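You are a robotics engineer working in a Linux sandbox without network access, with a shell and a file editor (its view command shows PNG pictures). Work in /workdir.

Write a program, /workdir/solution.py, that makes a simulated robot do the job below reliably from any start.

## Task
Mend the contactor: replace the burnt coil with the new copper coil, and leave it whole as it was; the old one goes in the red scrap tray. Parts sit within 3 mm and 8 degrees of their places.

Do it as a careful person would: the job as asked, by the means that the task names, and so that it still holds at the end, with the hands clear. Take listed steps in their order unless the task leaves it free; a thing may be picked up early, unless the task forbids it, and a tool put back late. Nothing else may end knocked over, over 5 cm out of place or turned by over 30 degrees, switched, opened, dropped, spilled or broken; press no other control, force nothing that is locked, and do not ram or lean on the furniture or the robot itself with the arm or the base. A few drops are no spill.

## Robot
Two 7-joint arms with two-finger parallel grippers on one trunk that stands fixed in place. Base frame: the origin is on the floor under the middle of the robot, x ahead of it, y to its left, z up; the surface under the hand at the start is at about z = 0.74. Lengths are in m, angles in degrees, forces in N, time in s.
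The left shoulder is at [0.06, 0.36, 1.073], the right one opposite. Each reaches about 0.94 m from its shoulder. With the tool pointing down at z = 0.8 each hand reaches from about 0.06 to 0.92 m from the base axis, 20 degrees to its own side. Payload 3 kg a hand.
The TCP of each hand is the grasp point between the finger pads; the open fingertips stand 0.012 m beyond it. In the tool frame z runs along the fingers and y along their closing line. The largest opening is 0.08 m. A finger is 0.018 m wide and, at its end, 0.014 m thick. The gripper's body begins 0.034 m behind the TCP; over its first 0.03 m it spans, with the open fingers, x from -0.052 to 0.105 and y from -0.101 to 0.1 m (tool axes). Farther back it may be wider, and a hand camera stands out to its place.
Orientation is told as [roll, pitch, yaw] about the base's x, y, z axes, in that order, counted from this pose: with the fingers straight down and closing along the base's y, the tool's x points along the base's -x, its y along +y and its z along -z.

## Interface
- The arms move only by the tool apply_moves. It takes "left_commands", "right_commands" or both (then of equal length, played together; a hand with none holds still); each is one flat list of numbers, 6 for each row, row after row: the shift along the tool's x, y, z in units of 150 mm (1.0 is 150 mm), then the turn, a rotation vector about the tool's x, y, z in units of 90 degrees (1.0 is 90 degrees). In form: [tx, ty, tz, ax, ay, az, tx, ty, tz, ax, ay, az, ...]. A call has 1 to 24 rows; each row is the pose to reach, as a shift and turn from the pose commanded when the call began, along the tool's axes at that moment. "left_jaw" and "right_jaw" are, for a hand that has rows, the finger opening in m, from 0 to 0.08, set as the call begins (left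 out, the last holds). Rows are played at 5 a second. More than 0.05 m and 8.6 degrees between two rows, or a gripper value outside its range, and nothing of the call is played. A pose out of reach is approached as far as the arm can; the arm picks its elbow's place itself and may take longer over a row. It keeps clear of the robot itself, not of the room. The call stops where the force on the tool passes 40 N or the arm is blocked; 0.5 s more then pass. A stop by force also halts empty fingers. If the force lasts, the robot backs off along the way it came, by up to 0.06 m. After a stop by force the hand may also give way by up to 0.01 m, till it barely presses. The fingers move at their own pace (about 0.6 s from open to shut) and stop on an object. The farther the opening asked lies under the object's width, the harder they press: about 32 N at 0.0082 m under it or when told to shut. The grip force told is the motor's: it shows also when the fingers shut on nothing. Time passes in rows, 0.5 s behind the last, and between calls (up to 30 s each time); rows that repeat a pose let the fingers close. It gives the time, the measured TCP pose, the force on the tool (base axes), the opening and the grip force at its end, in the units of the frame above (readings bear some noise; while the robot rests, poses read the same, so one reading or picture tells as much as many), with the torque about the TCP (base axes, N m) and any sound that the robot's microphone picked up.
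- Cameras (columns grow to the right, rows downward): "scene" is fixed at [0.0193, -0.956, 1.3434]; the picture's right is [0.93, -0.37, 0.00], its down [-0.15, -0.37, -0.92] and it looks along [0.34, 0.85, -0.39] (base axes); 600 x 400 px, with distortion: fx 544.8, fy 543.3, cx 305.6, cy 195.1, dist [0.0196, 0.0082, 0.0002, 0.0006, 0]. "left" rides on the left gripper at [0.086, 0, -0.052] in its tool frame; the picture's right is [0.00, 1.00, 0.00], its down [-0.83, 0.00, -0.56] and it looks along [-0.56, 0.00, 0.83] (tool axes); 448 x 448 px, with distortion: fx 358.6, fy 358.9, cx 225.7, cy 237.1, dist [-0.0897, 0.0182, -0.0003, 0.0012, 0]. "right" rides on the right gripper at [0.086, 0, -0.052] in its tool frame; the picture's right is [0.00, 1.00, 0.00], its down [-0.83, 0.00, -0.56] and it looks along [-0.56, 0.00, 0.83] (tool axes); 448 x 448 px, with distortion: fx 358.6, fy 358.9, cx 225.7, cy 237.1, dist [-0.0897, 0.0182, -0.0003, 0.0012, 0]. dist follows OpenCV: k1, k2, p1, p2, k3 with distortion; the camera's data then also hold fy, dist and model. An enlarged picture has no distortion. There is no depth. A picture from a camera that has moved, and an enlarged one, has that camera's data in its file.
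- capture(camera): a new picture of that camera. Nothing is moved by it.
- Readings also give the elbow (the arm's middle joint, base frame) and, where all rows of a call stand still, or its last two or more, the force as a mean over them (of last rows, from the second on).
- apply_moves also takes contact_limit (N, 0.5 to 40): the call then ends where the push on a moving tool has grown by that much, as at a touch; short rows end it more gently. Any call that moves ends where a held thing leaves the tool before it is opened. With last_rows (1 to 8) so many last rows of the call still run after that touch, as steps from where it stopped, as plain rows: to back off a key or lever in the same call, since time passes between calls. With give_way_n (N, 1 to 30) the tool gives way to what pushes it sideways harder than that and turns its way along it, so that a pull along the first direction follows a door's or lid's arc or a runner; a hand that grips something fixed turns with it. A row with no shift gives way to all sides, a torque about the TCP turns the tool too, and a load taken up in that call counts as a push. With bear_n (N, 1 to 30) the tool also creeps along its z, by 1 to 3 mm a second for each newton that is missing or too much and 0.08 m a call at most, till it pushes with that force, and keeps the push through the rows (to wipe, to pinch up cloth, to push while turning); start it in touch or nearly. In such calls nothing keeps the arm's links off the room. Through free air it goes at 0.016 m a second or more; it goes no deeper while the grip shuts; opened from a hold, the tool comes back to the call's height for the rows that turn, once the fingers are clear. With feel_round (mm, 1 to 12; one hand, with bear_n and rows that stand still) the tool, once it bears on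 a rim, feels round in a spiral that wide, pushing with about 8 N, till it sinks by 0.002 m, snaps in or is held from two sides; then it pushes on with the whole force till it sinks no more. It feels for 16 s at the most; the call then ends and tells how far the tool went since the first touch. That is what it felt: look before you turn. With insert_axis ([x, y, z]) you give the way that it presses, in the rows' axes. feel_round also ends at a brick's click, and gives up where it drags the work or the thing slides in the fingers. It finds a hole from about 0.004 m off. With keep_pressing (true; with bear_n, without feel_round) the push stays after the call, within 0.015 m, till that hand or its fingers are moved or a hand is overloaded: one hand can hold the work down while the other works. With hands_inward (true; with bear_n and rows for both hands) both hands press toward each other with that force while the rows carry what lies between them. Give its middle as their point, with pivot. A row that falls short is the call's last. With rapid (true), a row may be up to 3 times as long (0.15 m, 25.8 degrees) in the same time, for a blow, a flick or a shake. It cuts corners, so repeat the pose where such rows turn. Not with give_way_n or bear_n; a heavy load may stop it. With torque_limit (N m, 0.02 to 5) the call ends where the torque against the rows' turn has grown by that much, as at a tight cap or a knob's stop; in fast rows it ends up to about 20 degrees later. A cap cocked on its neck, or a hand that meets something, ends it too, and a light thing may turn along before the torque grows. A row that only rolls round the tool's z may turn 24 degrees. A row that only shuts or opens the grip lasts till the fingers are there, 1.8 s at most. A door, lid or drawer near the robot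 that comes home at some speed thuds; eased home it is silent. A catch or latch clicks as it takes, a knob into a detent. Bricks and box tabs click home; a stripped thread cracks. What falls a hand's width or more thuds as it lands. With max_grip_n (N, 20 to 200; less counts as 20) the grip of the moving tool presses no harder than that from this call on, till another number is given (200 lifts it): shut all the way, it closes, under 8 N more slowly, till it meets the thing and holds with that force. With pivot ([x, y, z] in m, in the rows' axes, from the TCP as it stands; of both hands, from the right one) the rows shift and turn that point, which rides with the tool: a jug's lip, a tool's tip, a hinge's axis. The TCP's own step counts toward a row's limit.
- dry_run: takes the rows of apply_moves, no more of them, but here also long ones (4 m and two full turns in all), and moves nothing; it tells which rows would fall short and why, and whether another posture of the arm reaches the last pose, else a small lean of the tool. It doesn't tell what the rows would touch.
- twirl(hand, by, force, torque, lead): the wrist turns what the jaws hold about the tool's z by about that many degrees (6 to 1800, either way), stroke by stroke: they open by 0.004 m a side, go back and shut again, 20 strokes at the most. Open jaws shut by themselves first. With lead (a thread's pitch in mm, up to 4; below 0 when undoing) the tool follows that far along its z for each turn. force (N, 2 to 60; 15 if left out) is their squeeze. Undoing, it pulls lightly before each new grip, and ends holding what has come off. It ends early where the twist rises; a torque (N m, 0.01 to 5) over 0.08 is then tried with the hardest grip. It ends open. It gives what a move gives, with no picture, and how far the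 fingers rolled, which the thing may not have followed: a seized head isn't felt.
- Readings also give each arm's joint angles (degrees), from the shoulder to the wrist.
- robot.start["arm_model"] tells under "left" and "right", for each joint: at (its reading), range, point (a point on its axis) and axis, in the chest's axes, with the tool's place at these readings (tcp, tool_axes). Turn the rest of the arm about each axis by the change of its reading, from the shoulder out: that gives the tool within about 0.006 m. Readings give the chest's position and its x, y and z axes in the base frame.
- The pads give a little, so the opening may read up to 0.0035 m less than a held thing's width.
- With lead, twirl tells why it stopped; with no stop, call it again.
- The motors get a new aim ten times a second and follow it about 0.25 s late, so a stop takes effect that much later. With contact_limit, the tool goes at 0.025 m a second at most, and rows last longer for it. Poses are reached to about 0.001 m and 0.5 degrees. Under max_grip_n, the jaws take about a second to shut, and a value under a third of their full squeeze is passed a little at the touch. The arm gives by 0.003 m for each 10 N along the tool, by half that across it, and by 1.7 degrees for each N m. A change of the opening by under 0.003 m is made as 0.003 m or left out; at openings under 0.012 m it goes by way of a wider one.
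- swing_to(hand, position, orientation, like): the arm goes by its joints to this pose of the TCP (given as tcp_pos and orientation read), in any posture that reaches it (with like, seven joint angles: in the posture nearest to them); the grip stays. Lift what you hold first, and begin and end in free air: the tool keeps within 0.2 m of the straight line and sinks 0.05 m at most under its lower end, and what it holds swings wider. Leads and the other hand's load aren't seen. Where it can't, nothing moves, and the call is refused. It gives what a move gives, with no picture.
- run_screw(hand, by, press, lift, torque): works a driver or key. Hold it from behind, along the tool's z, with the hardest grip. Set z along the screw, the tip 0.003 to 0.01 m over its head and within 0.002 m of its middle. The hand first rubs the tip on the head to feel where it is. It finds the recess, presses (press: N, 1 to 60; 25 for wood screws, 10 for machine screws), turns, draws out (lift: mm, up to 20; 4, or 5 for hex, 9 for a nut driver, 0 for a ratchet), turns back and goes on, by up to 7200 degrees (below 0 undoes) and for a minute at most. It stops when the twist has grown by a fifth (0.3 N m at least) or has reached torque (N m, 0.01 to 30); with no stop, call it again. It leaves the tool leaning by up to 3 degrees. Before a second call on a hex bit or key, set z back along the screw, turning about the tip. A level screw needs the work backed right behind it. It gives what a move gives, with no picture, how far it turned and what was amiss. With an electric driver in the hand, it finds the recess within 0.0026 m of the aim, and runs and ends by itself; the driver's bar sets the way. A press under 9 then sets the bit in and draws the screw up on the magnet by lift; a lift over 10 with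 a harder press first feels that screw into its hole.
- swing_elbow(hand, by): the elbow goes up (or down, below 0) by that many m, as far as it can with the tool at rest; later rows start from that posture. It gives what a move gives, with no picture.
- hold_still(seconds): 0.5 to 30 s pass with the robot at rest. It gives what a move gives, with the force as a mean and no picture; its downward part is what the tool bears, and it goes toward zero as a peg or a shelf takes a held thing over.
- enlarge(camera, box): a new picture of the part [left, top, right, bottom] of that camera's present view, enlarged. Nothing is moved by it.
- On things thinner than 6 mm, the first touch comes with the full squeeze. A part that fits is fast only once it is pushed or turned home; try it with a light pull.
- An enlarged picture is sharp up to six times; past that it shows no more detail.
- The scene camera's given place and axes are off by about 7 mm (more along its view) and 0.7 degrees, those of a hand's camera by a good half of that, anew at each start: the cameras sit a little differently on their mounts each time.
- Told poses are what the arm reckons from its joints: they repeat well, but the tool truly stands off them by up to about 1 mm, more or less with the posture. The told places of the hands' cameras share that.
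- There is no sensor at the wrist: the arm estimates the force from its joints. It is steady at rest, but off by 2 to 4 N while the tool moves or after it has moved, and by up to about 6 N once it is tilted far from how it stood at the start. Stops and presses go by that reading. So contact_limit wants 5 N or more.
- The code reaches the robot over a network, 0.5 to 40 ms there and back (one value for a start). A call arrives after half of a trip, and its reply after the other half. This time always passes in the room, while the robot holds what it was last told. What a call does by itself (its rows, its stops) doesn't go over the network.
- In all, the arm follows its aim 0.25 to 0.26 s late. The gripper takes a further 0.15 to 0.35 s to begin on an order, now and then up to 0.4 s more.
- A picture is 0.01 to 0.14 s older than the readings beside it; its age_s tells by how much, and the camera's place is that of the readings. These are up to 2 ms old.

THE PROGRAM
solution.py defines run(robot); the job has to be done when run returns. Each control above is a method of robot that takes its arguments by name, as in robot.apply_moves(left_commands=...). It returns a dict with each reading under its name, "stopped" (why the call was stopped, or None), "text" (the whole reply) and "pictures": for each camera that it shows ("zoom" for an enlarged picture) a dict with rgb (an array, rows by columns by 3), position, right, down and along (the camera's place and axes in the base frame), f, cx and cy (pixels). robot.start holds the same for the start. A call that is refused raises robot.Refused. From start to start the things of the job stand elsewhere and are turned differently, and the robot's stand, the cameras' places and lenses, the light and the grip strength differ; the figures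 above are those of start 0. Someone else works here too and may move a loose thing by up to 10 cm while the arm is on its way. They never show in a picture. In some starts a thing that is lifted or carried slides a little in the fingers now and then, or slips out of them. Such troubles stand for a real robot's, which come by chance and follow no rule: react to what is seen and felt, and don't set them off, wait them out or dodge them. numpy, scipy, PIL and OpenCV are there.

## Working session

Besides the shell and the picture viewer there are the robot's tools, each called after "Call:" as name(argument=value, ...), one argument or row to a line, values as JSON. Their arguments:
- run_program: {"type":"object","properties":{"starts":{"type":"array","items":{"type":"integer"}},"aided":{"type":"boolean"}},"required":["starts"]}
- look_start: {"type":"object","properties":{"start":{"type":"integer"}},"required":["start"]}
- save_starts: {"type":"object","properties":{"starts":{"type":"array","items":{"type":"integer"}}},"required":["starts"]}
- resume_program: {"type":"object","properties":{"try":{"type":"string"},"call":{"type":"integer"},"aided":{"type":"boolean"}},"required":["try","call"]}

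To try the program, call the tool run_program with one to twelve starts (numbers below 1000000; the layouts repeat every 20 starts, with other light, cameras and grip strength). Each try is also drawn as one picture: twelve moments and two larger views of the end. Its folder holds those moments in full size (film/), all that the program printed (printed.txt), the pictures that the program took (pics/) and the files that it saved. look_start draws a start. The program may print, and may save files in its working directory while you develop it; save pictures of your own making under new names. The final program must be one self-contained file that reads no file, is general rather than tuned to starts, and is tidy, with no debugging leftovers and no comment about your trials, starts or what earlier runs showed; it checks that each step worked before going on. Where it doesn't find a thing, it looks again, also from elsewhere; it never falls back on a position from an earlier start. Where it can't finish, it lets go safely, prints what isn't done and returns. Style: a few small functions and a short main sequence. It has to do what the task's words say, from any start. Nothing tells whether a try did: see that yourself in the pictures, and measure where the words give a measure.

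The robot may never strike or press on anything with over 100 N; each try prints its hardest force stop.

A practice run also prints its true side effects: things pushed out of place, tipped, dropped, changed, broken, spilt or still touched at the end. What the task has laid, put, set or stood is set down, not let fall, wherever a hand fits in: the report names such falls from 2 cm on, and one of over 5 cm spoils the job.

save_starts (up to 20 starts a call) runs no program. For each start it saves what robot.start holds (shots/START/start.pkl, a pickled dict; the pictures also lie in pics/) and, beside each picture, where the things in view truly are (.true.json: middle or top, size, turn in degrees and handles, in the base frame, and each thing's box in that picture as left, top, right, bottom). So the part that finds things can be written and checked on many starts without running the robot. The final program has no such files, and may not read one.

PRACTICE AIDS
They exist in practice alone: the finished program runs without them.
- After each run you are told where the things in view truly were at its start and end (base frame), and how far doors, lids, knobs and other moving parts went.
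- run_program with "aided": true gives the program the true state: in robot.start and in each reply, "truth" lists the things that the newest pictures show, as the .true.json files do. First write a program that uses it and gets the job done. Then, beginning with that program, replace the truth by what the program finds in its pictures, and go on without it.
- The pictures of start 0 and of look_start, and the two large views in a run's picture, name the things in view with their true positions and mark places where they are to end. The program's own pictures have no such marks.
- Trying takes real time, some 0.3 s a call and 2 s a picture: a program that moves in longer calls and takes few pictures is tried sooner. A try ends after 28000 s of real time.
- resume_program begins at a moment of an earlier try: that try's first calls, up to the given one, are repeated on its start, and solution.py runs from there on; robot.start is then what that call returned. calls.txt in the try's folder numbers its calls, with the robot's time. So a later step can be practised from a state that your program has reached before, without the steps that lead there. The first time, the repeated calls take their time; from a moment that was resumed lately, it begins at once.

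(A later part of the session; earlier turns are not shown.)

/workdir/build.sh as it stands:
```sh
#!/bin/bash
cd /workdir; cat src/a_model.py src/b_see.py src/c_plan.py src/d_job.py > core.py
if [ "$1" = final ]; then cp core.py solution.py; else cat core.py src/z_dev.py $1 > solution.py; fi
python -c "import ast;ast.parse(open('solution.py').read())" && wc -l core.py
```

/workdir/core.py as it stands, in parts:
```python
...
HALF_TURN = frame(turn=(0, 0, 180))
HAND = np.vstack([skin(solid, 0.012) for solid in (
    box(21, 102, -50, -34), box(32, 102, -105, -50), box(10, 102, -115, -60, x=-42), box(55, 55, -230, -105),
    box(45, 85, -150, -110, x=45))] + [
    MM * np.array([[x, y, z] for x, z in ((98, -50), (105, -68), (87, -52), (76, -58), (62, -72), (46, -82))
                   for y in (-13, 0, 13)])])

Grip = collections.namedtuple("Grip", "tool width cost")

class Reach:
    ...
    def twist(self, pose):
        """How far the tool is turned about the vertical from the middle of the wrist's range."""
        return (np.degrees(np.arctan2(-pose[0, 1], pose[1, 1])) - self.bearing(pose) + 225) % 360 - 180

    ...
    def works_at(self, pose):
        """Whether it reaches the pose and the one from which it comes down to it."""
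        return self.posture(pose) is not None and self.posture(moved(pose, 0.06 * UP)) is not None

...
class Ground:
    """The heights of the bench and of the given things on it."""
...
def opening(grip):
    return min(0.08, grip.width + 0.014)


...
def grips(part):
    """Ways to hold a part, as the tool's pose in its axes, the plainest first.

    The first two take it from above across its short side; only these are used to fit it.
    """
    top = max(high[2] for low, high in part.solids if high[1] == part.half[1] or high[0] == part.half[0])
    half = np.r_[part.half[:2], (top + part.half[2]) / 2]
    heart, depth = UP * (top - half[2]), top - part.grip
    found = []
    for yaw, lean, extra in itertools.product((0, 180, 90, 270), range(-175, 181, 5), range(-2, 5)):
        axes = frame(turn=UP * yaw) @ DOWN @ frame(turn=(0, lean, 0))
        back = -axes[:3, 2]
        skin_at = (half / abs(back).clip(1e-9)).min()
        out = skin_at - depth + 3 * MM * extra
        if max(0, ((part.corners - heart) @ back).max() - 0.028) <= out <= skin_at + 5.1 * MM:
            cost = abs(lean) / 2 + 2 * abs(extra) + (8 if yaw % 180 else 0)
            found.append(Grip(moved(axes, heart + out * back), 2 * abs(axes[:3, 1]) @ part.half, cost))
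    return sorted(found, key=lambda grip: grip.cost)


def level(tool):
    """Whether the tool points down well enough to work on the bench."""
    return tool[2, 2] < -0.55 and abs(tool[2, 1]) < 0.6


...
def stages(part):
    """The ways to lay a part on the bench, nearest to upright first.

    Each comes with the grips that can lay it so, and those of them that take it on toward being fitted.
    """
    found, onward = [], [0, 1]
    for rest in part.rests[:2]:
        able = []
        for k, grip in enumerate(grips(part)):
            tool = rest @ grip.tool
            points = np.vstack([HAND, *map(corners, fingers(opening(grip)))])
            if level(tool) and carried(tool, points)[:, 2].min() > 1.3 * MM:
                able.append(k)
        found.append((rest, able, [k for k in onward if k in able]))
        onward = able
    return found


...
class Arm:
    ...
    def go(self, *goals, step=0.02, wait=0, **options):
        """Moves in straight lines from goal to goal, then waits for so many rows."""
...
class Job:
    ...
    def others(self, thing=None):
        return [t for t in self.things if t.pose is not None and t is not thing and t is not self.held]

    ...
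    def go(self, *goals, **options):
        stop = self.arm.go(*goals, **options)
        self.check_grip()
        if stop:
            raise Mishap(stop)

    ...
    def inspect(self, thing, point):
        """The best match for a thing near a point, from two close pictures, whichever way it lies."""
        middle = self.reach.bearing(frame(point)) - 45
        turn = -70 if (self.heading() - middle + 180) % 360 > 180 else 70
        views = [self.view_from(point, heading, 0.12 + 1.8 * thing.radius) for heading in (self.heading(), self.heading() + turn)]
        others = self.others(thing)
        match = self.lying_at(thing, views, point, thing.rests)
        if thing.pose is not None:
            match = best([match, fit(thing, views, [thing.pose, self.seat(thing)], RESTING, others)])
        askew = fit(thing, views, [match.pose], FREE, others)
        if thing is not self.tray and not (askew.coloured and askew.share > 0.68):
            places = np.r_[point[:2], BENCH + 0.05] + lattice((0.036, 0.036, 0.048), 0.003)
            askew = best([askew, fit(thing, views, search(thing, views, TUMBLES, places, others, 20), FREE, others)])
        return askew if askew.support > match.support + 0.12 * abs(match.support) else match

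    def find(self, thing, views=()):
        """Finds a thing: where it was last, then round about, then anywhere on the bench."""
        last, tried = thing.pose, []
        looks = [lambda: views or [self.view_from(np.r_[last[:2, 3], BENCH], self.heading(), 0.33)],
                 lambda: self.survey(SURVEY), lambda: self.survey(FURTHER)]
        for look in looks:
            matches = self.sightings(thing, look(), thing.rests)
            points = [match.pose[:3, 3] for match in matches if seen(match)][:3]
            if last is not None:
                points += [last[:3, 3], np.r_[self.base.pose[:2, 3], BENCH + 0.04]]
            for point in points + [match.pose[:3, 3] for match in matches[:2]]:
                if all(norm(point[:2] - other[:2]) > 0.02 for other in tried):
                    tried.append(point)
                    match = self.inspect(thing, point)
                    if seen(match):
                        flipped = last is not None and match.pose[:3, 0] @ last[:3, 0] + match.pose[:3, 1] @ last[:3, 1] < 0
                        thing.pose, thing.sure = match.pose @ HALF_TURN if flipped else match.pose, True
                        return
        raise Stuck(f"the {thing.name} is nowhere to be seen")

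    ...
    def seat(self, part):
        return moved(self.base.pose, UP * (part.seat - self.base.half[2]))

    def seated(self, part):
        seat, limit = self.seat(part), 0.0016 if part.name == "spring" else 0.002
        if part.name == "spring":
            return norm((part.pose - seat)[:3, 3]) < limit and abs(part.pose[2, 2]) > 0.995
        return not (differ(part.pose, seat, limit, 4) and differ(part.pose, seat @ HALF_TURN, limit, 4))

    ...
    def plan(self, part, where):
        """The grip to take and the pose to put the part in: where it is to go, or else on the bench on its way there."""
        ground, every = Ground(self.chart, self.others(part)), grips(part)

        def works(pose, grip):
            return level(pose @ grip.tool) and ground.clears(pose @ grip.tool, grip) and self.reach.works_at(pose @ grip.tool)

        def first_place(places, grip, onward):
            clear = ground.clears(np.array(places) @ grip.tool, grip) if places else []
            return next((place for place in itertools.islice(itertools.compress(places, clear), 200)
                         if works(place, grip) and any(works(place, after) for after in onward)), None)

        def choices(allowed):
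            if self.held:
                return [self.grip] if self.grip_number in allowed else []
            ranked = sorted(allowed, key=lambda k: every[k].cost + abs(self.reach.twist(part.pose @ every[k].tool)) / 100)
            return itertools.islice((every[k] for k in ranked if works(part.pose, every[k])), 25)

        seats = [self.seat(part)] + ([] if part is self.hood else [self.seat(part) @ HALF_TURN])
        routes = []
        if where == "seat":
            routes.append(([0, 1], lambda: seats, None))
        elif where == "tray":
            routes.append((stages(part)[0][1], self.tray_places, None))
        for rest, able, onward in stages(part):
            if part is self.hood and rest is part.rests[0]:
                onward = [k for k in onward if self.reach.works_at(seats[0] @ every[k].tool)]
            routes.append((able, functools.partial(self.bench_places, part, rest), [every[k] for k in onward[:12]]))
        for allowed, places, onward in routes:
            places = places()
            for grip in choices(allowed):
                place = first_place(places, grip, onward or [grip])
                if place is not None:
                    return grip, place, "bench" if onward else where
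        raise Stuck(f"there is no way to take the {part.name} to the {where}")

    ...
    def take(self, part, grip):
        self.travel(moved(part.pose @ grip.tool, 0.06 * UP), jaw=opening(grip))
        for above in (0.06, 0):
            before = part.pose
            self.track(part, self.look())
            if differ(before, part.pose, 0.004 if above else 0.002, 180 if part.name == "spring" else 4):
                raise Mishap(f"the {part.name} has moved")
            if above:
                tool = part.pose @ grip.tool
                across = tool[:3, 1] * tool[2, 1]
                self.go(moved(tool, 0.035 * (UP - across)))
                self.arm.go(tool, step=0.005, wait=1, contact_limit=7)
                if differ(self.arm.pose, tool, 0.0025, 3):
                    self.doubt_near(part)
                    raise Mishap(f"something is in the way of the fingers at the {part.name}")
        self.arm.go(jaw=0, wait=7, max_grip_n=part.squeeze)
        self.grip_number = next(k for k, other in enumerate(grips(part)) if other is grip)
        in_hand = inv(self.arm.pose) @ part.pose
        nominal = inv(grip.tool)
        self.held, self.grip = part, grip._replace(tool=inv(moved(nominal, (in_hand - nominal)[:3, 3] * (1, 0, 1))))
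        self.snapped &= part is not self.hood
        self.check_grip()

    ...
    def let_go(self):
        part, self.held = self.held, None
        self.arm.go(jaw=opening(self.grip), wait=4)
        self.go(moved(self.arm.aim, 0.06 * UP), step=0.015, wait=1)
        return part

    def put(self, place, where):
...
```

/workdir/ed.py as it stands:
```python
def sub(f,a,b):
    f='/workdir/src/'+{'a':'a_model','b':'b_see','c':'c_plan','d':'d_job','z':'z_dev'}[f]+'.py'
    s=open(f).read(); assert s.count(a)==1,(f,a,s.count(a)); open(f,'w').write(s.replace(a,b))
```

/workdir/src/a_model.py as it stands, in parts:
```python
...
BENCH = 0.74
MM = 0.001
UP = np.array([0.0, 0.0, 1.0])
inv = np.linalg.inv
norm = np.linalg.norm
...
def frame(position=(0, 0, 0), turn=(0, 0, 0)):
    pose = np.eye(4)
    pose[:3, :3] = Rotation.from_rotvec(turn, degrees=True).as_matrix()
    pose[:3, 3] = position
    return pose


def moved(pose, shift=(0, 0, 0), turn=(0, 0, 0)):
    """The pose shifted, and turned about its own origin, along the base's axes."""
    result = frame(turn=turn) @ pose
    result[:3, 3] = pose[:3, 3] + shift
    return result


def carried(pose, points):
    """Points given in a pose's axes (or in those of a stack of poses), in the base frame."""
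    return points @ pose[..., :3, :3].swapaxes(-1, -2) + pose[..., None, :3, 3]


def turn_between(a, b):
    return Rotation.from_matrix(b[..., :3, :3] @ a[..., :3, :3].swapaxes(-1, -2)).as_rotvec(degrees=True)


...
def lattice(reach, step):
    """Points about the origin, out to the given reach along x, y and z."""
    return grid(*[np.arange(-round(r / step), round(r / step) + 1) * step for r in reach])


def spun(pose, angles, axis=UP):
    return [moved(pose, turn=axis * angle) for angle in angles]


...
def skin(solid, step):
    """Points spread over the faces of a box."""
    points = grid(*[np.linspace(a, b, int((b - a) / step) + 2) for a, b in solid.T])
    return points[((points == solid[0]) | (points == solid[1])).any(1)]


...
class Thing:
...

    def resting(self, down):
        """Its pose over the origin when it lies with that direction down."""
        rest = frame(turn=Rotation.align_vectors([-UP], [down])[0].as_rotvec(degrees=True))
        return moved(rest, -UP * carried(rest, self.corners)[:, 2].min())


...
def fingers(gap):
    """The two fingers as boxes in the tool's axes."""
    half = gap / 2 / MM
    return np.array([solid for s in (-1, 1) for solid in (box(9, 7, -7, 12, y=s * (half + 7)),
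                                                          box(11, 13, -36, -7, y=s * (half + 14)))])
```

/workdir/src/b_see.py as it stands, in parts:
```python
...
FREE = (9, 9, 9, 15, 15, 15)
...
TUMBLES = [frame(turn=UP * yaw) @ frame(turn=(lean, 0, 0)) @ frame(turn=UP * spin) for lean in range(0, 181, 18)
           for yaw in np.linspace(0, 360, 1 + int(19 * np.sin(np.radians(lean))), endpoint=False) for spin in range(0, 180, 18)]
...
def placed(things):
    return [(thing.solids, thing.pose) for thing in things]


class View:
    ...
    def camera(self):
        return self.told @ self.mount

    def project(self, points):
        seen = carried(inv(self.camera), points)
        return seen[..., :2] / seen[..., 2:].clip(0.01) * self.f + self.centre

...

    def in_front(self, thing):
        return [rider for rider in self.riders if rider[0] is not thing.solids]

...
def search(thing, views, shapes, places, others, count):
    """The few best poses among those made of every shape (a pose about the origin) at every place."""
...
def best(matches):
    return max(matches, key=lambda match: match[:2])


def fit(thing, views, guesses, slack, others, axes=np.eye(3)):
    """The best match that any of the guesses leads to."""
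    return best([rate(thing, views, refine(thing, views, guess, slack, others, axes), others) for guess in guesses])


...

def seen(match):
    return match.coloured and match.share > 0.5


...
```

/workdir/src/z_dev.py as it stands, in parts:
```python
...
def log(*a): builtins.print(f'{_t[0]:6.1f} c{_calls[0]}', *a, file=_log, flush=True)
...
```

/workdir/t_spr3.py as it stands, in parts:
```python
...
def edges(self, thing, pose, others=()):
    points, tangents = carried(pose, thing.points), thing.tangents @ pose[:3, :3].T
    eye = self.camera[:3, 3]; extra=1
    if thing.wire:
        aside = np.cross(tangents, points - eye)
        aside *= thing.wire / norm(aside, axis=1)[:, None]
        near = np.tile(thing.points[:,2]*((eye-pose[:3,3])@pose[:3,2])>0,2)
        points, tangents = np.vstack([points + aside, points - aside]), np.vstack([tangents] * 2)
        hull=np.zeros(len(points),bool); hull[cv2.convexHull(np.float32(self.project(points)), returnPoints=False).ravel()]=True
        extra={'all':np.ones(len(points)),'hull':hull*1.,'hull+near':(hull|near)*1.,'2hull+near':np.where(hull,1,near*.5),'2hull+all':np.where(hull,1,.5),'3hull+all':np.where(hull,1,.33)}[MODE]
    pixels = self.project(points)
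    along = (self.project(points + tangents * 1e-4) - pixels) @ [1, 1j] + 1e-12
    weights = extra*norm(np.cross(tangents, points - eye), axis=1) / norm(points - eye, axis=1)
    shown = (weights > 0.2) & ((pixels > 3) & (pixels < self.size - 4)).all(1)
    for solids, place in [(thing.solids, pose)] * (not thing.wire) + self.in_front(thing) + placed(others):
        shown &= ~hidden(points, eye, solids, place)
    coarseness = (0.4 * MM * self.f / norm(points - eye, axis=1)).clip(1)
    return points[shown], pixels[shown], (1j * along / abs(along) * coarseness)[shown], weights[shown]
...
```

```bash
cd /workdir && python - <<'E'
from ed import sub
sub('b','''        eye = self.camera[:3, 3]
        if thing.wire:
            aside = np.cross(tangents, points - eye)
            aside *= thing.wire / norm(aside, axis=1)[:, None]
            points, tangents = np.vstack([points + aside, points - aside]), np.vstack([tangents] * 2)
            outline = cv2.convexHull(np.float32(self.project(points)), returnPoints=False).ravel()
            points, tangents = points[outline], tangents[outline]
        pixels = self.project(points)
        along = (self.project(points + tangents * 1e-4) - pixels) @ [1, 1j] + 1e-12
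        weights = norm(np.cross(tangents, points - eye), axis=1) / norm(points - eye, axis=1)
''','''        eye, weights = self.camera[:3, 3], 1
        if thing.wire:
            points, tangents, weights = self.wire_edges(thing, pose, points, tangents)
        pixels = self.project(points)
        along = (self.project(points + tangents * 1e-4) - pixels) @ [1, 1j] + 1e-12
        weights = weights * norm(np.cross(tangents, points - eye), axis=1) / norm(points - eye, axis=1)
''')
sub('b','''    def in_front(self, thing):''','''    def wire_edges(self, thing, pose, points, tangents):
        """Both sides of a spring's end turns. Its outline counts in full, the rest of the nearer turn by half."""
        eye = self.camera[:3, 3]
        aside = np.cross(tangents, points - eye)
        aside *= thing.wire / norm(aside, axis=1)[:, None]
        points = np.vstack([points + aside, points - aside])
        weights = 0.5 * np.tile(thing.points[:, 2] * (pose[:3, 2] @ (eye - pose[:3, 3])) > 0, 2)
        weights[cv2.convexHull(np.float32(self.project(points)), returnPoints=False)] = 1
        return points, np.vstack([tangents] * 2), weights

    def in_front(self, thing):''')
sub('b','''def seen(match):''','''def propped(thing, pose, others):
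    """Whether a thing can lie so: not sunk into the bench, and touching something else."""
    points = carried(pose, np.vstack([skin(solid, 0.004) for solid in thing.solids]))
    for solids, place in placed(others):
        inside = carried(inv(place), points)[:, None]
        if norm(np.maximum(solids[:, 0] - inside, inside - solids[:, 1]).clip(0), axis=2).min() < 0.004:
            return points[:, 2].min() > BENCH - 0.003
    return False


def seen(match):''')
sub('d','''        askew = fit(thing, views, [match.pose], FREE, others)
        if thing is not self.tray and not (askew.coloured and askew.share > 0.68):
            places = np.r_[point[:2], BENCH + 0.05] + lattice((0.036, 0.036, 0.048), 0.003)
            askew = best([askew, fit(thing, views, search(thing, views, TUMBLES, places, others, 20), FREE, others)])
        return askew if askew.support > match.support + 0.12 * abs(match.support) else match
''','''        if thing is self.tray or all(norm(point[:2] - t.pose[:2, 3]) > t.radius + thing.radius + 0.02 for t in others):
            return match
        askew = [fit(thing, views, [match.pose], FREE, others)]
        if not (askew[0].coloured and askew[0].share > 0.68):
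            places = np.r_[point[:2], BENCH + 0.05] + lattice((0.036, 0.036, 0.048), 0.003)
            askew += [fit(thing, views, [guess], FREE, others) for guess in search(thing, views, TUMBLES, places, others, 20)]
        needed = match.support + 0.12 * abs(match.support) if match.coloured else 0
        return best([match] + [other for other in askew if other.support > needed and propped(thing, other.pose, others)])
''')
sub('d','''                        flipped = last is not None and match.pose[:3, 0] @ last[:3, 0] + match.pose[:3, 1] @ last[:3, 1] < 0
                        thing.pose, thing.sure = match.pose @ HALF_TURN if flipped else match.pose, True
''','''                        thing.pose, thing.sure = thing.nearest(match.pose, np.eye(4) if last is None else last), True
''')
sub('a','''    def resting(self, down):''','''    def nearest(self, pose, last):
        """Of the poses in which it looks the same, the one that is most upright and least turned from the last."""
        if self.wire and pose[2, 2] < 0:
            pose = pose @ frame(turn=(180, 0, 0))
        return min(pose, pose @ frame(turn=UP * 180), key=lambda same: norm(turn_between(same, last)))

    def resting(self, down):''') if 0 else None
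sub('a','''    def resting(self, down):''','''    def nearest(self, pose, last):
        """Of the poses in which it looks the same, the one that is most upright and least turned from the last."""
        if self.wire and pose[2, 2] < 0:
            pose = pose @ frame(turn=(180, 0, 0))
        return min([pose, pose @ frame(turn=UP * 180)], key=lambda same: norm(turn_between(same, last)))

    def resting(self, down):''')
sub('c','Grip = collections.namedtuple("Grip", "tool width cost")','Grip = collections.namedtuple("Grip", "number tool width cost fits")')
sub('c','''    The first two take it from above across its short side; only these are used to fit it.
''','''    Only those that take it straight from above, across its short side, are used to fit it.
''')
sub('c','''    for yaw, lean, extra in itertools.product((0, 180, 90, 270), range(-175, 181, 5), range(-2, 5)):
''','''    ways = list(itertools.product((0, 180, 90, 270), range(-175, 181, 5), range(-2, 5)))
    for yaw, lean, extra in ways + [(yaw, 0, 0) for yaw in range(0, 360, 30) if part.wire and yaw % 90]:
''')
sub('c','''            cost = abs(lean) / 2 + 2 * abs(extra) + (8 if yaw % 180 else 0)
            found.append(Grip(moved(axes, heart + out * back), 2 * abs(axes[:3, 1]) @ part.half, cost))
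    return sorted(found, key=lambda grip: grip.cost)
''','''            cost = abs(lean) / 2 + 2 * abs(extra) + (8 if yaw % 180 and not part.wire else 0)
            found.append(Grip(len(found), moved(axes, heart + out * back), np.ptp(part.corners @ axes[:3, 1]), cost, cost == 0))
    return sorted(found, key=lambda grip: grip.cost)
''')
sub('c','''    found, onward = [], [0, 1]
    for rest in part.rests[:2]:
        able = []
        for k, grip in enumerate(grips(part)):
            tool = rest @ grip.tool
            points = np.vstack([HAND, *map(corners, fingers(opening(grip)))])
            if level(tool) and carried(tool, points)[:, 2].min() > 1.3 * MM:
                able.append(k)
        found.append((rest, able, [k for k in onward if k in able]))
        onward = able
    return found
''','''    found, onward = [], {grip.number for grip in grips(part) if grip.fits}
    for rest in part.rests[:2]:
        able = [grip for grip in grips(part) if level(rest @ grip.tool) and
                carried(rest @ grip.tool, np.vstack([HAND, *map(corners, fingers(opening(grip)))]))[:, 2].min() > 1.3 * MM]
        found.append((rest, able, [grip for grip in able if grip.number in onward]))
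        onward = {grip.number for grip in able}
    return found
''')
sub('d','ground, every = Ground(self.chart, self.others(part)), grips(part)','ground = Ground(self.chart, self.others(part))')
sub('d','''                return [self.grip] if self.grip_number in allowed else []
            ranked = sorted(allowed, key=lambda k: every[k].cost + abs(self.reach.twist(part.pose @ every[k].tool)) / 100)
            return itertools.islice((every[k] for k in ranked if works(part.pose, every[k])), 25)

        seats = [self.seat(part)] + ([] if part is self.hood else [self.seat(part) @ HALF_TURN])
''','''                return [self.grip for grip in allowed if grip.number == self.grip.number]
            ranked = sorted(allowed, key=lambda grip: grip.cost + abs(self.reach.twist(part.pose @ grip.tool)) / 100)
            return itertools.islice((grip for grip in ranked if works(part.pose, grip)), 25)

        seats = spun(self.seat(part), range(0, 360, 360 if part is self.hood else 30 if part.wire else 180))
''')
sub('d','routes.append(([0, 1], lambda: seats, None))','routes.append((stages(part)[0][2], lambda: seats, None))')
sub('d','''                onward = [k for k in onward if self.reach.works_at(seats[0] @ every[k].tool)]
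            routes.append((able, functools.partial(self.bench_places, part, rest), [every[k] for k in onward[:12]]))''','''                onward = [grip for grip in onward if self.reach.works_at(seats[0] @ grip.tool)]
            routes.append((able, functools.partial(self.bench_places, part, rest), onward[:12]))''')
sub('d','''            for grip in choices(allowed):
                place = first_place(places, grip, onward or [grip])
''','''            for grip in choices(allowed):
                if not onward:
                    places.sort(key=lambda place: where == "seat" and abs(self.reach.twist(place @ grip.tool)))
                place = first_place(places, grip, onward or [grip])
''')
sub('d','''        self.grip_number = next(k for k, other in enumerate(grips(part)) if other is grip)
''','')
sub('d','''        self.go(moved(self.arm.aim, 0.06 * UP), step=0.015, wait=1)
        return part
''','''        self.arm.go(moved(self.arm.aim, 0.06 * UP), step=0.015, wait=1)
''')
sub('d','''        part, self.held = self.held, None
        self.arm.go(jaw''','''        self.held = None
        self.arm.go(jaw''')
sub('d','''limit = self.seat(part), 0.0016 if part.name == "spring" else 0.002
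        if part.name == "spring":''','''limit = self.seat(part), 0.0016 if part.wire else 0.002
        if part.wire:''')
sub('d','180 if part.name == "spring" else 4','180 if part.wire else 4')
E
./build.sh; cat > rep.sh <<'E'
#!/bin/bash
# short report of a batch
for d in /workdir/runs/$1_*; do echo "== $(basename $d)"; grep -E "PRINT|FIND [^sn]|FIND sp|truth moved|ODD|lower short ([2-9]|1[0-9]|-[1-9])|Error|since the first" $d/log.txt | grep -v "is mended" | cut -c1-${2:-170}; done
E
chmod +x rep.sh
```

```text
1115 core.py
```

Call:
run_program(
  starts=[4,7,8,9,10,11,12,13],
  aided=true,
)

```text
start 4: the program ran to its end; ended at 290 s after 189 calls; force stops 0; side effects: none; picture: runs/018_start4/film.png
truly, at the start (base frame, m): copper coil middle [0.392, 0.095, 0.754], turned -67.0 degrees; blue contact carrier middle [0.49, 0.13, 0.821], turned -90.0 degrees; contactor hood middle [0.49, 0.13, 0.792], turned -90.0 degrees; red scrap tray top [0.486, -0.134, 0.744], turned -106.0 degrees; red scrap tray middle [0.486, -0.134, 0.755], turned -106.0 degrees; leaflet middle [0.758, 0.049, 0.873], turned -88.0 degrees
truly, at the end (base frame, m): copper coil middle [0.49, 0.13, 0.773], turned -90.0 degrees; blue contact carrier middle [0.49, 0.131, 0.821], turned -90.0 degrees; contactor hood middle [0.49, 0.13, 0.792], turned -90.0 degrees; burnt coil middle [0.486, -0.135, 0.758], turned -90.0 degrees; red scrap tray top [0.486, -0.135, 0.744], turned -106.0 degrees; leaflet middle [0.758, 0.049, 0.873], turned -88.0 degrees; red scrap tray middle [0.486, -0.135, 0.755], turned -106.0 degrees
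The contactor is mended and the burnt coil is in the scrap tray.

start 7: the program ran to its end; ended at 270 s after 176 calls; force stops 0; side effects: none; picture: runs/018_start7/film.png
truly, at the start (base frame, m): copper coil middle [0.601, 0.071, 0.754], turned 96.0 degrees; blue contact carrier middle [0.49, 0.08, 0.821], turned -90.0 degrees; contactor hood middle [0.49, 0.08, 0.792], turned -90.0 degrees; red scrap tray middle [0.395, -0.088, 0.755], turned -87.0 degrees; leaflet middle [0.79, -0.049, 0.873], turned -105.0 degrees
truly, at the end (base frame, m): copper coil middle [0.491, 0.08, 0.773], turned 90.0 degrees; blue contact carrier middle [0.49, 0.08, 0.821], turned -90.0 degrees; contactor hood middle [0.49, 0.08, 0.792], turned -90.0 degrees; burnt coil middle [0.398, -0.087, 0.758], turned -90.0 degrees; red scrap tray middle [0.395, -0.088, 0.755], turned -87.0 degrees; leaflet middle [0.79, -0.049, 0.873], turned -105.0 degrees
The contactor is mended and the burnt coil is in the scrap tray.

start 8: the program ran to its end; ended at 299 s after 197 calls; force stops 0; side effects: none; picture: runs/018_start8/film.png
truly, at the start (base frame, m): copper coil middle [0.631, 0.038, 0.754], turned -80.0 degrees; blue contact carrier middle [0.54, 0.08, 0.821], turned -90.0 degrees; contactor hood middle [0.54, 0.08, 0.792], turned -90.0 degrees; red scrap tray top [0.458, -0.071, 0.744], turned -135.0 degrees; red scrap tray middle [0.458, -0.071, 0.755], turned -135.0 degrees; leaflet middle [0.84, 0.06, 0.873], turned -106.0 degrees
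truly, at the end (base frame, m): blue contact carrier middle [0.54, 0.081, 0.821], turned -90.0 degrees; contactor hood middle [0.54, 0.08, 0.792], turned -90.0 degrees; burnt coil middle [0.457, -0.07, 0.758], turned -90.0 degrees; red scrap tray top [0.458, -0.071, 0.744], turned -135.0 degrees; red scrap tray middle [0.458, -0.071, 0.755], turned -135.0 degrees; leaflet middle [0.84, 0.06, 0.873], turned -106.0 degrees
Trying again: the new coil is not where it was.
The contactor is mended and the burnt coil is in the scrap tray.

start 9: the program ran to its end; ended at 301 s after 201 calls; force stops 0; side effects: none; picture: runs/018_start9/film.png
truly, at the start (base frame, m): copper coil middle [0.462, 0.043, 0.754], turned -71.0 degrees; blue contact carrier middle [0.573, 0.12, 0.821], turned -45.0 degrees; contactor hood middle [0.573, 0.12, 0.792], turned -45.0 degrees; red scrap tray top [0.747, -0.053, 0.744], turned -54.0 degrees; leaflet middle [0.763, 0.372, 0.873], turned -61.0 degrees; red scrap tray middle [0.747, -0.053, 0.755], turned -54.0 degrees
truly, at the end (base frame, m): blue contact carrier middle [0.573, 0.121, 0.821], turned -45.0 degrees; contactor hood middle [0.573, 0.12, 0.792], turned -45.0 degrees; burnt coil middle [0.743, -0.044, 0.758], turned -45.0 degrees; red scrap tray top [0.747, -0.053, 0.744], turned -54.0 degrees; red scrap tray middle [0.747, -0.053, 0.755], turned -54.0 degrees; leaflet middle [0.763, 0.372, 0.873], turned -61.0 degrees
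The contactor is mended and the burnt coil is in the scrap tray.

start 10: the program ran to its end; ended at 271 s after 176 calls; force stops 0; side effects: none; picture: runs/018_start10/film.png
truly, at the start (base frame, m): copper coil middle [0.564, -0.164, 0.754], turned 163.0 degrees; blue contact carrier middle [0.54, 0.03, 0.821], turned -90.0 degrees; contactor hood middle [0.54, 0.03, 0.792], turned -90.0 degrees; red scrap tray top [0.455, -0.169, 0.744], turned 86.0 degrees; leaflet middle [0.83, -0.083, 0.873], turned -102.0 degrees; red scrap tray middle [0.455, -0.169, 0.755], turned 86.0 degrees
truly, at the end (base frame, m): blue contact carrier middle [0.54, 0.03, 0.821], turned -90.0 degrees; contactor hood middle [0.54, 0.03, 0.792], turned -90.0 degrees; burnt coil middle [0.456, -0.169, 0.758], turned -90.0 degrees; red scrap tray top [0.455, -0.169, 0.744], turned 86.0 degrees; red scrap tray middle [0.455, -0.169, 0.755], turned 86.0 degrees; leaflet middle [0.83, -0.083, 0.873], turned -102.0 degrees
Trying again: the hood is not in the fingers.
The contactor is mended and the burnt coil is in the scrap tray.

start 11: the program ran to its end; ended at 328 s after 208 calls; force stops 0; side effects: none; picture: runs/018_start11/film.png
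truly, at the start (base frame, m): copper coil middle [0.383, 0.127, 0.754], turned -22.0 degrees; blue contact carrier middle [0.49, 0.13, 0.821], turned -90.0 degrees; contactor hood middle [0.49, 0.13, 0.792], turned -90.0 degrees; red scrap tray top [0.539, -0.047, 0.744], turned -148.0 degrees; red scrap tray middle [0.539, -0.047, 0.755], turned -148.0 degrees; leaflet middle [0.806, 0.176, 0.873], turned -100.0 degrees
truly, at the end (base frame, m): blue contact carrier middle [0.49, 0.13, 0.821], turned -90.0 degrees; contactor hood middle [0.49, 0.13, 0.792], turned -90.0 degrees; burnt coil middle [0.54, -0.045, 0.758], turned -90.0 degrees; red scrap tray top [0.539, -0.047, 0.744], turned -148.0 degrees; red scrap tray middle [0.539, -0.047, 0.755], turned -148.0 degrees; leaflet middle [0.806, 0.176, 0.873], turned -100.0 degrees
Trying again: the new coil is not in the fingers.
Trying again: the core is not in the fingers.
The contactor is mended and the burnt coil is in the scrap tray.

start 12: the program ran to its end; ended at 318 s after 207 calls; force stops 2, the hardest at 40 N; side effects: none; picture: runs/018_start12/film.png
truly, at the start (base frame, m): copper coil middle [0.582, 0.014, 0.754], turned -150.0 degrees; contactor hood middle [0.49, 0.08, 0.792], turned -90.0 degrees; red scrap tray top [0.459, -0.066, 0.744], turned -76.0 degrees; leaflet middle [0.765, 0.032, 0.873], turned -77.0 degrees; red scrap tray middle [0.459, -0.066, 0.755], turned -76.0 degrees
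truly, at the end (base frame, m): copper coil middle [0.489, 0.08, 0.773], turned -90.0 degrees; blue contact carrier middle [0.491, 0.081, 0.821], turned -90.0 degrees; contactor hood middle [0.49, 0.08, 0.792], turned -90.0 degrees; burnt coil middle [0.461, -0.067, 0.758], turned -90.0 degrees; red scrap tray top [0.459, -0.066, 0.744], turned -76.0 degrees; red scrap tray middle [0.459, -0.066, 0.755], turned -76.0 degrees; leaflet middle [0.765, 0.032, 0.873], turned -77.0 degrees
The contactor is mended and the burnt coil is in the scrap tray.

start 13: the program ran to its end; ended at 304 s after 178 calls; force stops 0; side effects: none; picture: runs/018_start13/film.png
truly, at the start (base frame, m): copper coil middle [0.559, 0.185, 0.754], turned 23.0 degrees; blue contact carrier middle [0.49, 0.08, 0.821], turned -90.0 degrees; contactor hood middle [0.49, 0.08, 0.792], turned -90.0 degrees; red scrap tray top [0.45, -0.101, 0.744], turned -111.0 degrees; leaflet middle [0.793, -0.037, 0.873], turned -69.0 degrees; red scrap tray middle [0.45, -0.101, 0.755], turned -111.0 degrees
truly, at the end (base frame, m): copper coil middle [0.491, 0.08, 0.773], turned -90.0 degrees; blue contact carrier middle [0.49, 0.081, 0.821], turned -90.0 degrees; contactor hood middle [0.49, 0.08, 0.792], turned -89.0 degrees; burnt coil middle [0.451, -0.102, 0.758], turned -89.0 degrees; red scrap tray top [0.45, -0.101, 0.744], turned -111.0 degrees; red scrap tray middle [0.45, -0.101, 0.755], turned -111.0 degrees; leaflet middle [0.793, -0.037, 0.873], turned -69.0 degrees
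Trying again: the core is not in the fingers.
The contactor is mended and the burnt coil is in the scrap tray.
```

```bash
cd /workdir; ./rep.sh 018 200; grep -h "force on the tool passed" -B3 -A2 runs/018_start12/moves.txt | cut -c1-250
```

```text
== 018_start10
  24.4 c12      ODD posture [-2.3, 27.0, 37.9, 115.5, -23.4, 44.9, -126.4] [0.5571, 0.0245, 0.8998]
  26.2 c13      ODD posture [-5.4, 29.6, 41.6, 113.6, -27.0, 46.5, -147.9] [0.5637, 0.0211, 0.9001]
  65.2 c34 PRINT Trying again: the hood is not in the fingers.
  66.7 c35 FIND hood
== 018_start11
 169.2 c107 PRINT Trying again: the new coil is not in the fingers.
 237.3 c151 PRINT Trying again: the core is not in the fingers.
 238.6 c152 FIND core
== 018_start12
  26.3 c13      ODD posture [-7.5, 16.9, 39.4, 129.2, -17.0, 38.9, -153.4] [0.515, 0.0732, 0.9]
 136.6 c85      ODD posture [0.5, 7.6, 42.4, 149.2, -12.3, 25.6, -66.1] [0.3705, 0.0513, 0.8595]
 212.5 c140   lower short 5.5 xy [0.2 0.3] [490.3, 80.6, 801.5] yaw 89.9 tilt 0.1 | err [-0.7, -0.4, -0.5] true yaw -90.0 tilt 0
 218.8 c141      truth moved return spring [0.49, 0.081, 0.794] -> [0.489, 0.078, 0.794] -81.0 0
 218.8 c141      txt ['the left tool went since the first touch: [-0.0028, -0.0018, 0.0007]', 'stopped in row 3 (left hand): it sank and bears again, or is held from two sides; the commanded pose is n
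 241.9 c156   lower short 6.9 xy [ 0.2 -1.5] [490.4, 78.8, 827.9] yaw 90.1 tilt 0.1 | err [-0.6, 0.8, 0.9] true yaw -90.0 tilt 0
 246.7 c157      txt ['the left tool went since the first touch: [-0.0027, -0.0008, -0.0058]', 'stopped in row 3 (left hand): it sank and bears again, or is held from two sides; the commanded pose is 
 262.8 c171   lower short 5.9 xy [0.6 0.6] [490.8, 80.9, 826.9] yaw 90.1 tilt 0.3 | err [-0.2, -0.1, -0.1] true yaw -90.0 tilt 0
 267.5 c172      txt ['the left tool went since the first touch: [-0.0028, -0.0006, -0.0059]', 'stopped in row 3 (left hand): it sank and bears again, or is held from two sides; the commanded pose is 
== 018_start13
  26.4 c13      ODD posture [-4.4, 16.6, 36.6, 128.9, -15.8, 39.0, -154.0] [0.5155, 0.0715, 0.9001]
 112.5 c64 PRINT Trying again: the core is not in the fingers.
 113.9 c65 FIND core
 278.0 c171   lower short 3.6 xy [0.  0.1] [490.6, 79.6, 795.6] yaw 90.1 tilt 0.1 | err [0.6, -0.4, 0.6] true yaw -90.0 tilt 0
 295.1 c172      txt ['the left tool went since the first touch: [-0.002, 0.0006, 0.0002]'] [0.4885, 0.0804, 0.8163] 0.0538
== 018_start4
 205.2 c128      truth moved return spring [0.49, 0.131, 0.794] -> [0.488, 0.128, 0.794] -93.0 0
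== 018_start7
  25.0 c13      ODD posture [-4.1, 16.6, 36.1, 128.9, -15.7, 38.7, -155.0] [0.5166, 0.072, 0.8995]
  60.5 c32      ODD posture [-3.0, 10.4, 35.6, 134.3, -9.9, 37.5, -49.5] [0.4908, 0.0804, 0.9101]
 255.3 c169   lower short 3.3 xy [-0.1 -0.2] [490.9, 80.0, 795.3] yaw 89.8 tilt 0.3 | err [0.9, -0.0, 0.3] true yaw -90.0 tilt 0
 261.5 c170      txt ['the left tool went since the first touch: [-0.0017, 0.0002, 0.0005]', 'stopped in row 3 (left hand): it sank and bears again, or is held from two sides; the commanded pose is no
== 018_start8
  27.4 c13      ODD posture [-7.8, 24.0, 38.4, 119.7, -21.8, 43.2, -150.9] [0.5648, 0.0728, 0.9002]
 114.8 c67      ODD posture [-6.5, 9.6, 35.1, 151.7, -15.4, 21.2, -47.3] [0.4195, 0.1387, 0.8366]
 116.2 c69      ODD posture [-8.7, 4.6, 38.9, 152.3, -7.0, 24.4, -53.4] [0.4197, 0.1397, 0.8592]
 159.6 c100      truth moved copper coil [0.631, 0.038, 0.754] -> [0.669, -0.029, 0.754] -83.0 0
 159.6 c101 PRINT Trying again: the new coil is not where it was.
 160.7 c102      truth moved copper coil [0.67, -0.031, 0.754] -> [0.672, -0.034, 0.754] -83.0 0
== 018_start9
  26.1 c13      ODD posture [-12.5, 26.0, 38.4, 117.1, -23.0, 44.5, -150.7] [0.5989, 0.1152, 0.8998]
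 135.5 c84      ODD posture [-23.1, 29.2, 35.3, 118.9, -26.2, 39.8, -135.5] [0.6318, 0.2404, 0.8601]
 198.7 c126      truth moved return spring [0.573, 0.12, 0.794] -> [0.576, 0.121, 0.794] 137.0 0
48 88.8 {} 2 [0.0, 0.0, 0.0, 0.0, 0.0, -0.0] [0.385, -0.2194, 0.7664] [0.1, -0.1, -89.9] [0.9, 0.6, 0.4] 0.0297 23.2 [40.2, 48.7, 22.3, 97.4, -27.0, 39.1, -13.1] None
50 89.7 {} 1 [0.2, 0.1, -0.0, 0.0, -0.2, -0.1] [0.385, -0.2194, 0.7663] [0.1, -0.1, -89.9] [0.9, 0.7, 0.5] 0.0297 23.3 [40.2, 48.7, 22.3, 97.4, -27.0, 39.1, -13.1] None
51 90.8 {'contact_limit': 6} 3 [0.1, 0.0, 13.9, 0.0, -0.0, 0.0] [0.3854, -0.2191, 0.7539] [0.1, -0.1, -89.9] [1.0, 1.5, 2.9] 0.0297 23.6 [40.6, 50.2, 21.7, 96.7, -27.4, 38.3, -12.9] None
52 91.9 {'left_jaw': 0.043800000000000006} 4 [0.0, -0.0, 0.0, 0.0, 0.0, 0.0] [0.3853, -0.2192, 0.7521] [0.0, 0.0, -89.9] [0.6, 0.8, 0.4] 0.0436 0.0 [40.7, 50.5, 21.7, 96.5, -27.4, 38.3, -12.9] stopped in row 1 (left hand): the force on the tool passe
53 93.6 {} 6 [-0.0, 0.0, -60.0, 0.0, 0.0, 0.0] [0.3852, -0.2188, 0.8121] [0.1, -0.1, -89.9] [-1.4, -0.5, -0.5] 0.0436 0.0 [38.6, 43.5, 24.4, 99.2, -24.9, 42.6, -14.2] None
55 95.2 {} 2 [-0.0, 0.0, -47.9, 0.0, 0.0, 0.0] [0.385, -0.2186, 0.8595] [0.1, -0.1, -89.9] [-0.3, -0.3, 0.2] 0.0436 0.1 [37.1, 38.5, 26.5, 100.2, -22.5, 46.5, -15.5] None
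--
77 126.5 {} 2 [-0.0, -0.0, -12.1, -0.0, 0.0, -0.0] [0.4899, 0.0806, 0.8135] [0.0, -0.1, -90.0] [-0.4, -0.5, -0.6] 0.0255 19.4 [6.8, 23.7, 23.7, 133.7, -21.4, 25.9, -41.8] None
78 129.7 {} 13 [-30.1, -119.7, 47.1, 0.0, 0.1, 30.0] [0.3705, 0.0511, 0.7663] [0.1, 0.1, -119.8] [-0.6, -0.6, 0.6] 0.0255 19.6 [15.8, 25.0, 21.9, 144.5, -38.0, 15.1, -46.9] None
80 130.5 {} 1 [-0.1, 0.0, -0.0, 0.0, -0.1, 0.0] [0.3705, 0.0511, 0.7663] [0.1, 0.1, -119.8] [-0.6, -0.6, 0.7] 0.0255 20.0 [15.8, 25.0, 21.9, 144.5, -38.0, 15.1, -46.9] None
81 131.8 {'contact_limit': 6} 3 [-0.0, 0.0, 13.9, 0.0, -0.0, 0.0] [0.3705, 0.0511, 0.7544] [0.1, 0.1, -119.8] [-1.4, -0.1, 0.4] 0.0255 19.6 [17.8, 27.0, 19.5, 143.6, -40.1, 13.8, -45.2] stopped in row 3 (left hand): the force on the tool passed its l
82 133.6 {'left_jaw': 0.04} 4 [-0.0, -0.0, 0.0, 0.0, 0.0, 0.0] [0.3705, 0.051, 0.7544] [0.1, 0.1, -119.8] [-1.4, 0.0, 0.6] 0.0396 0.0 [17.8, 27.0, 19.5, 143.6, -40.1, 13.8, -45.2] None
83 135.3 {} 6 [0.1, 0.1, -60.0, 0.0, 0.0, 0.0] [0.3703, 0.0509, 0.8139] [0.1, 0.1, -119.8] [-1.0, -0.1, 0.2] 0.0396 0.0 [7.4, 16.7, 32.6, 147.6, -27.1, 20.2, -55.3] None
```

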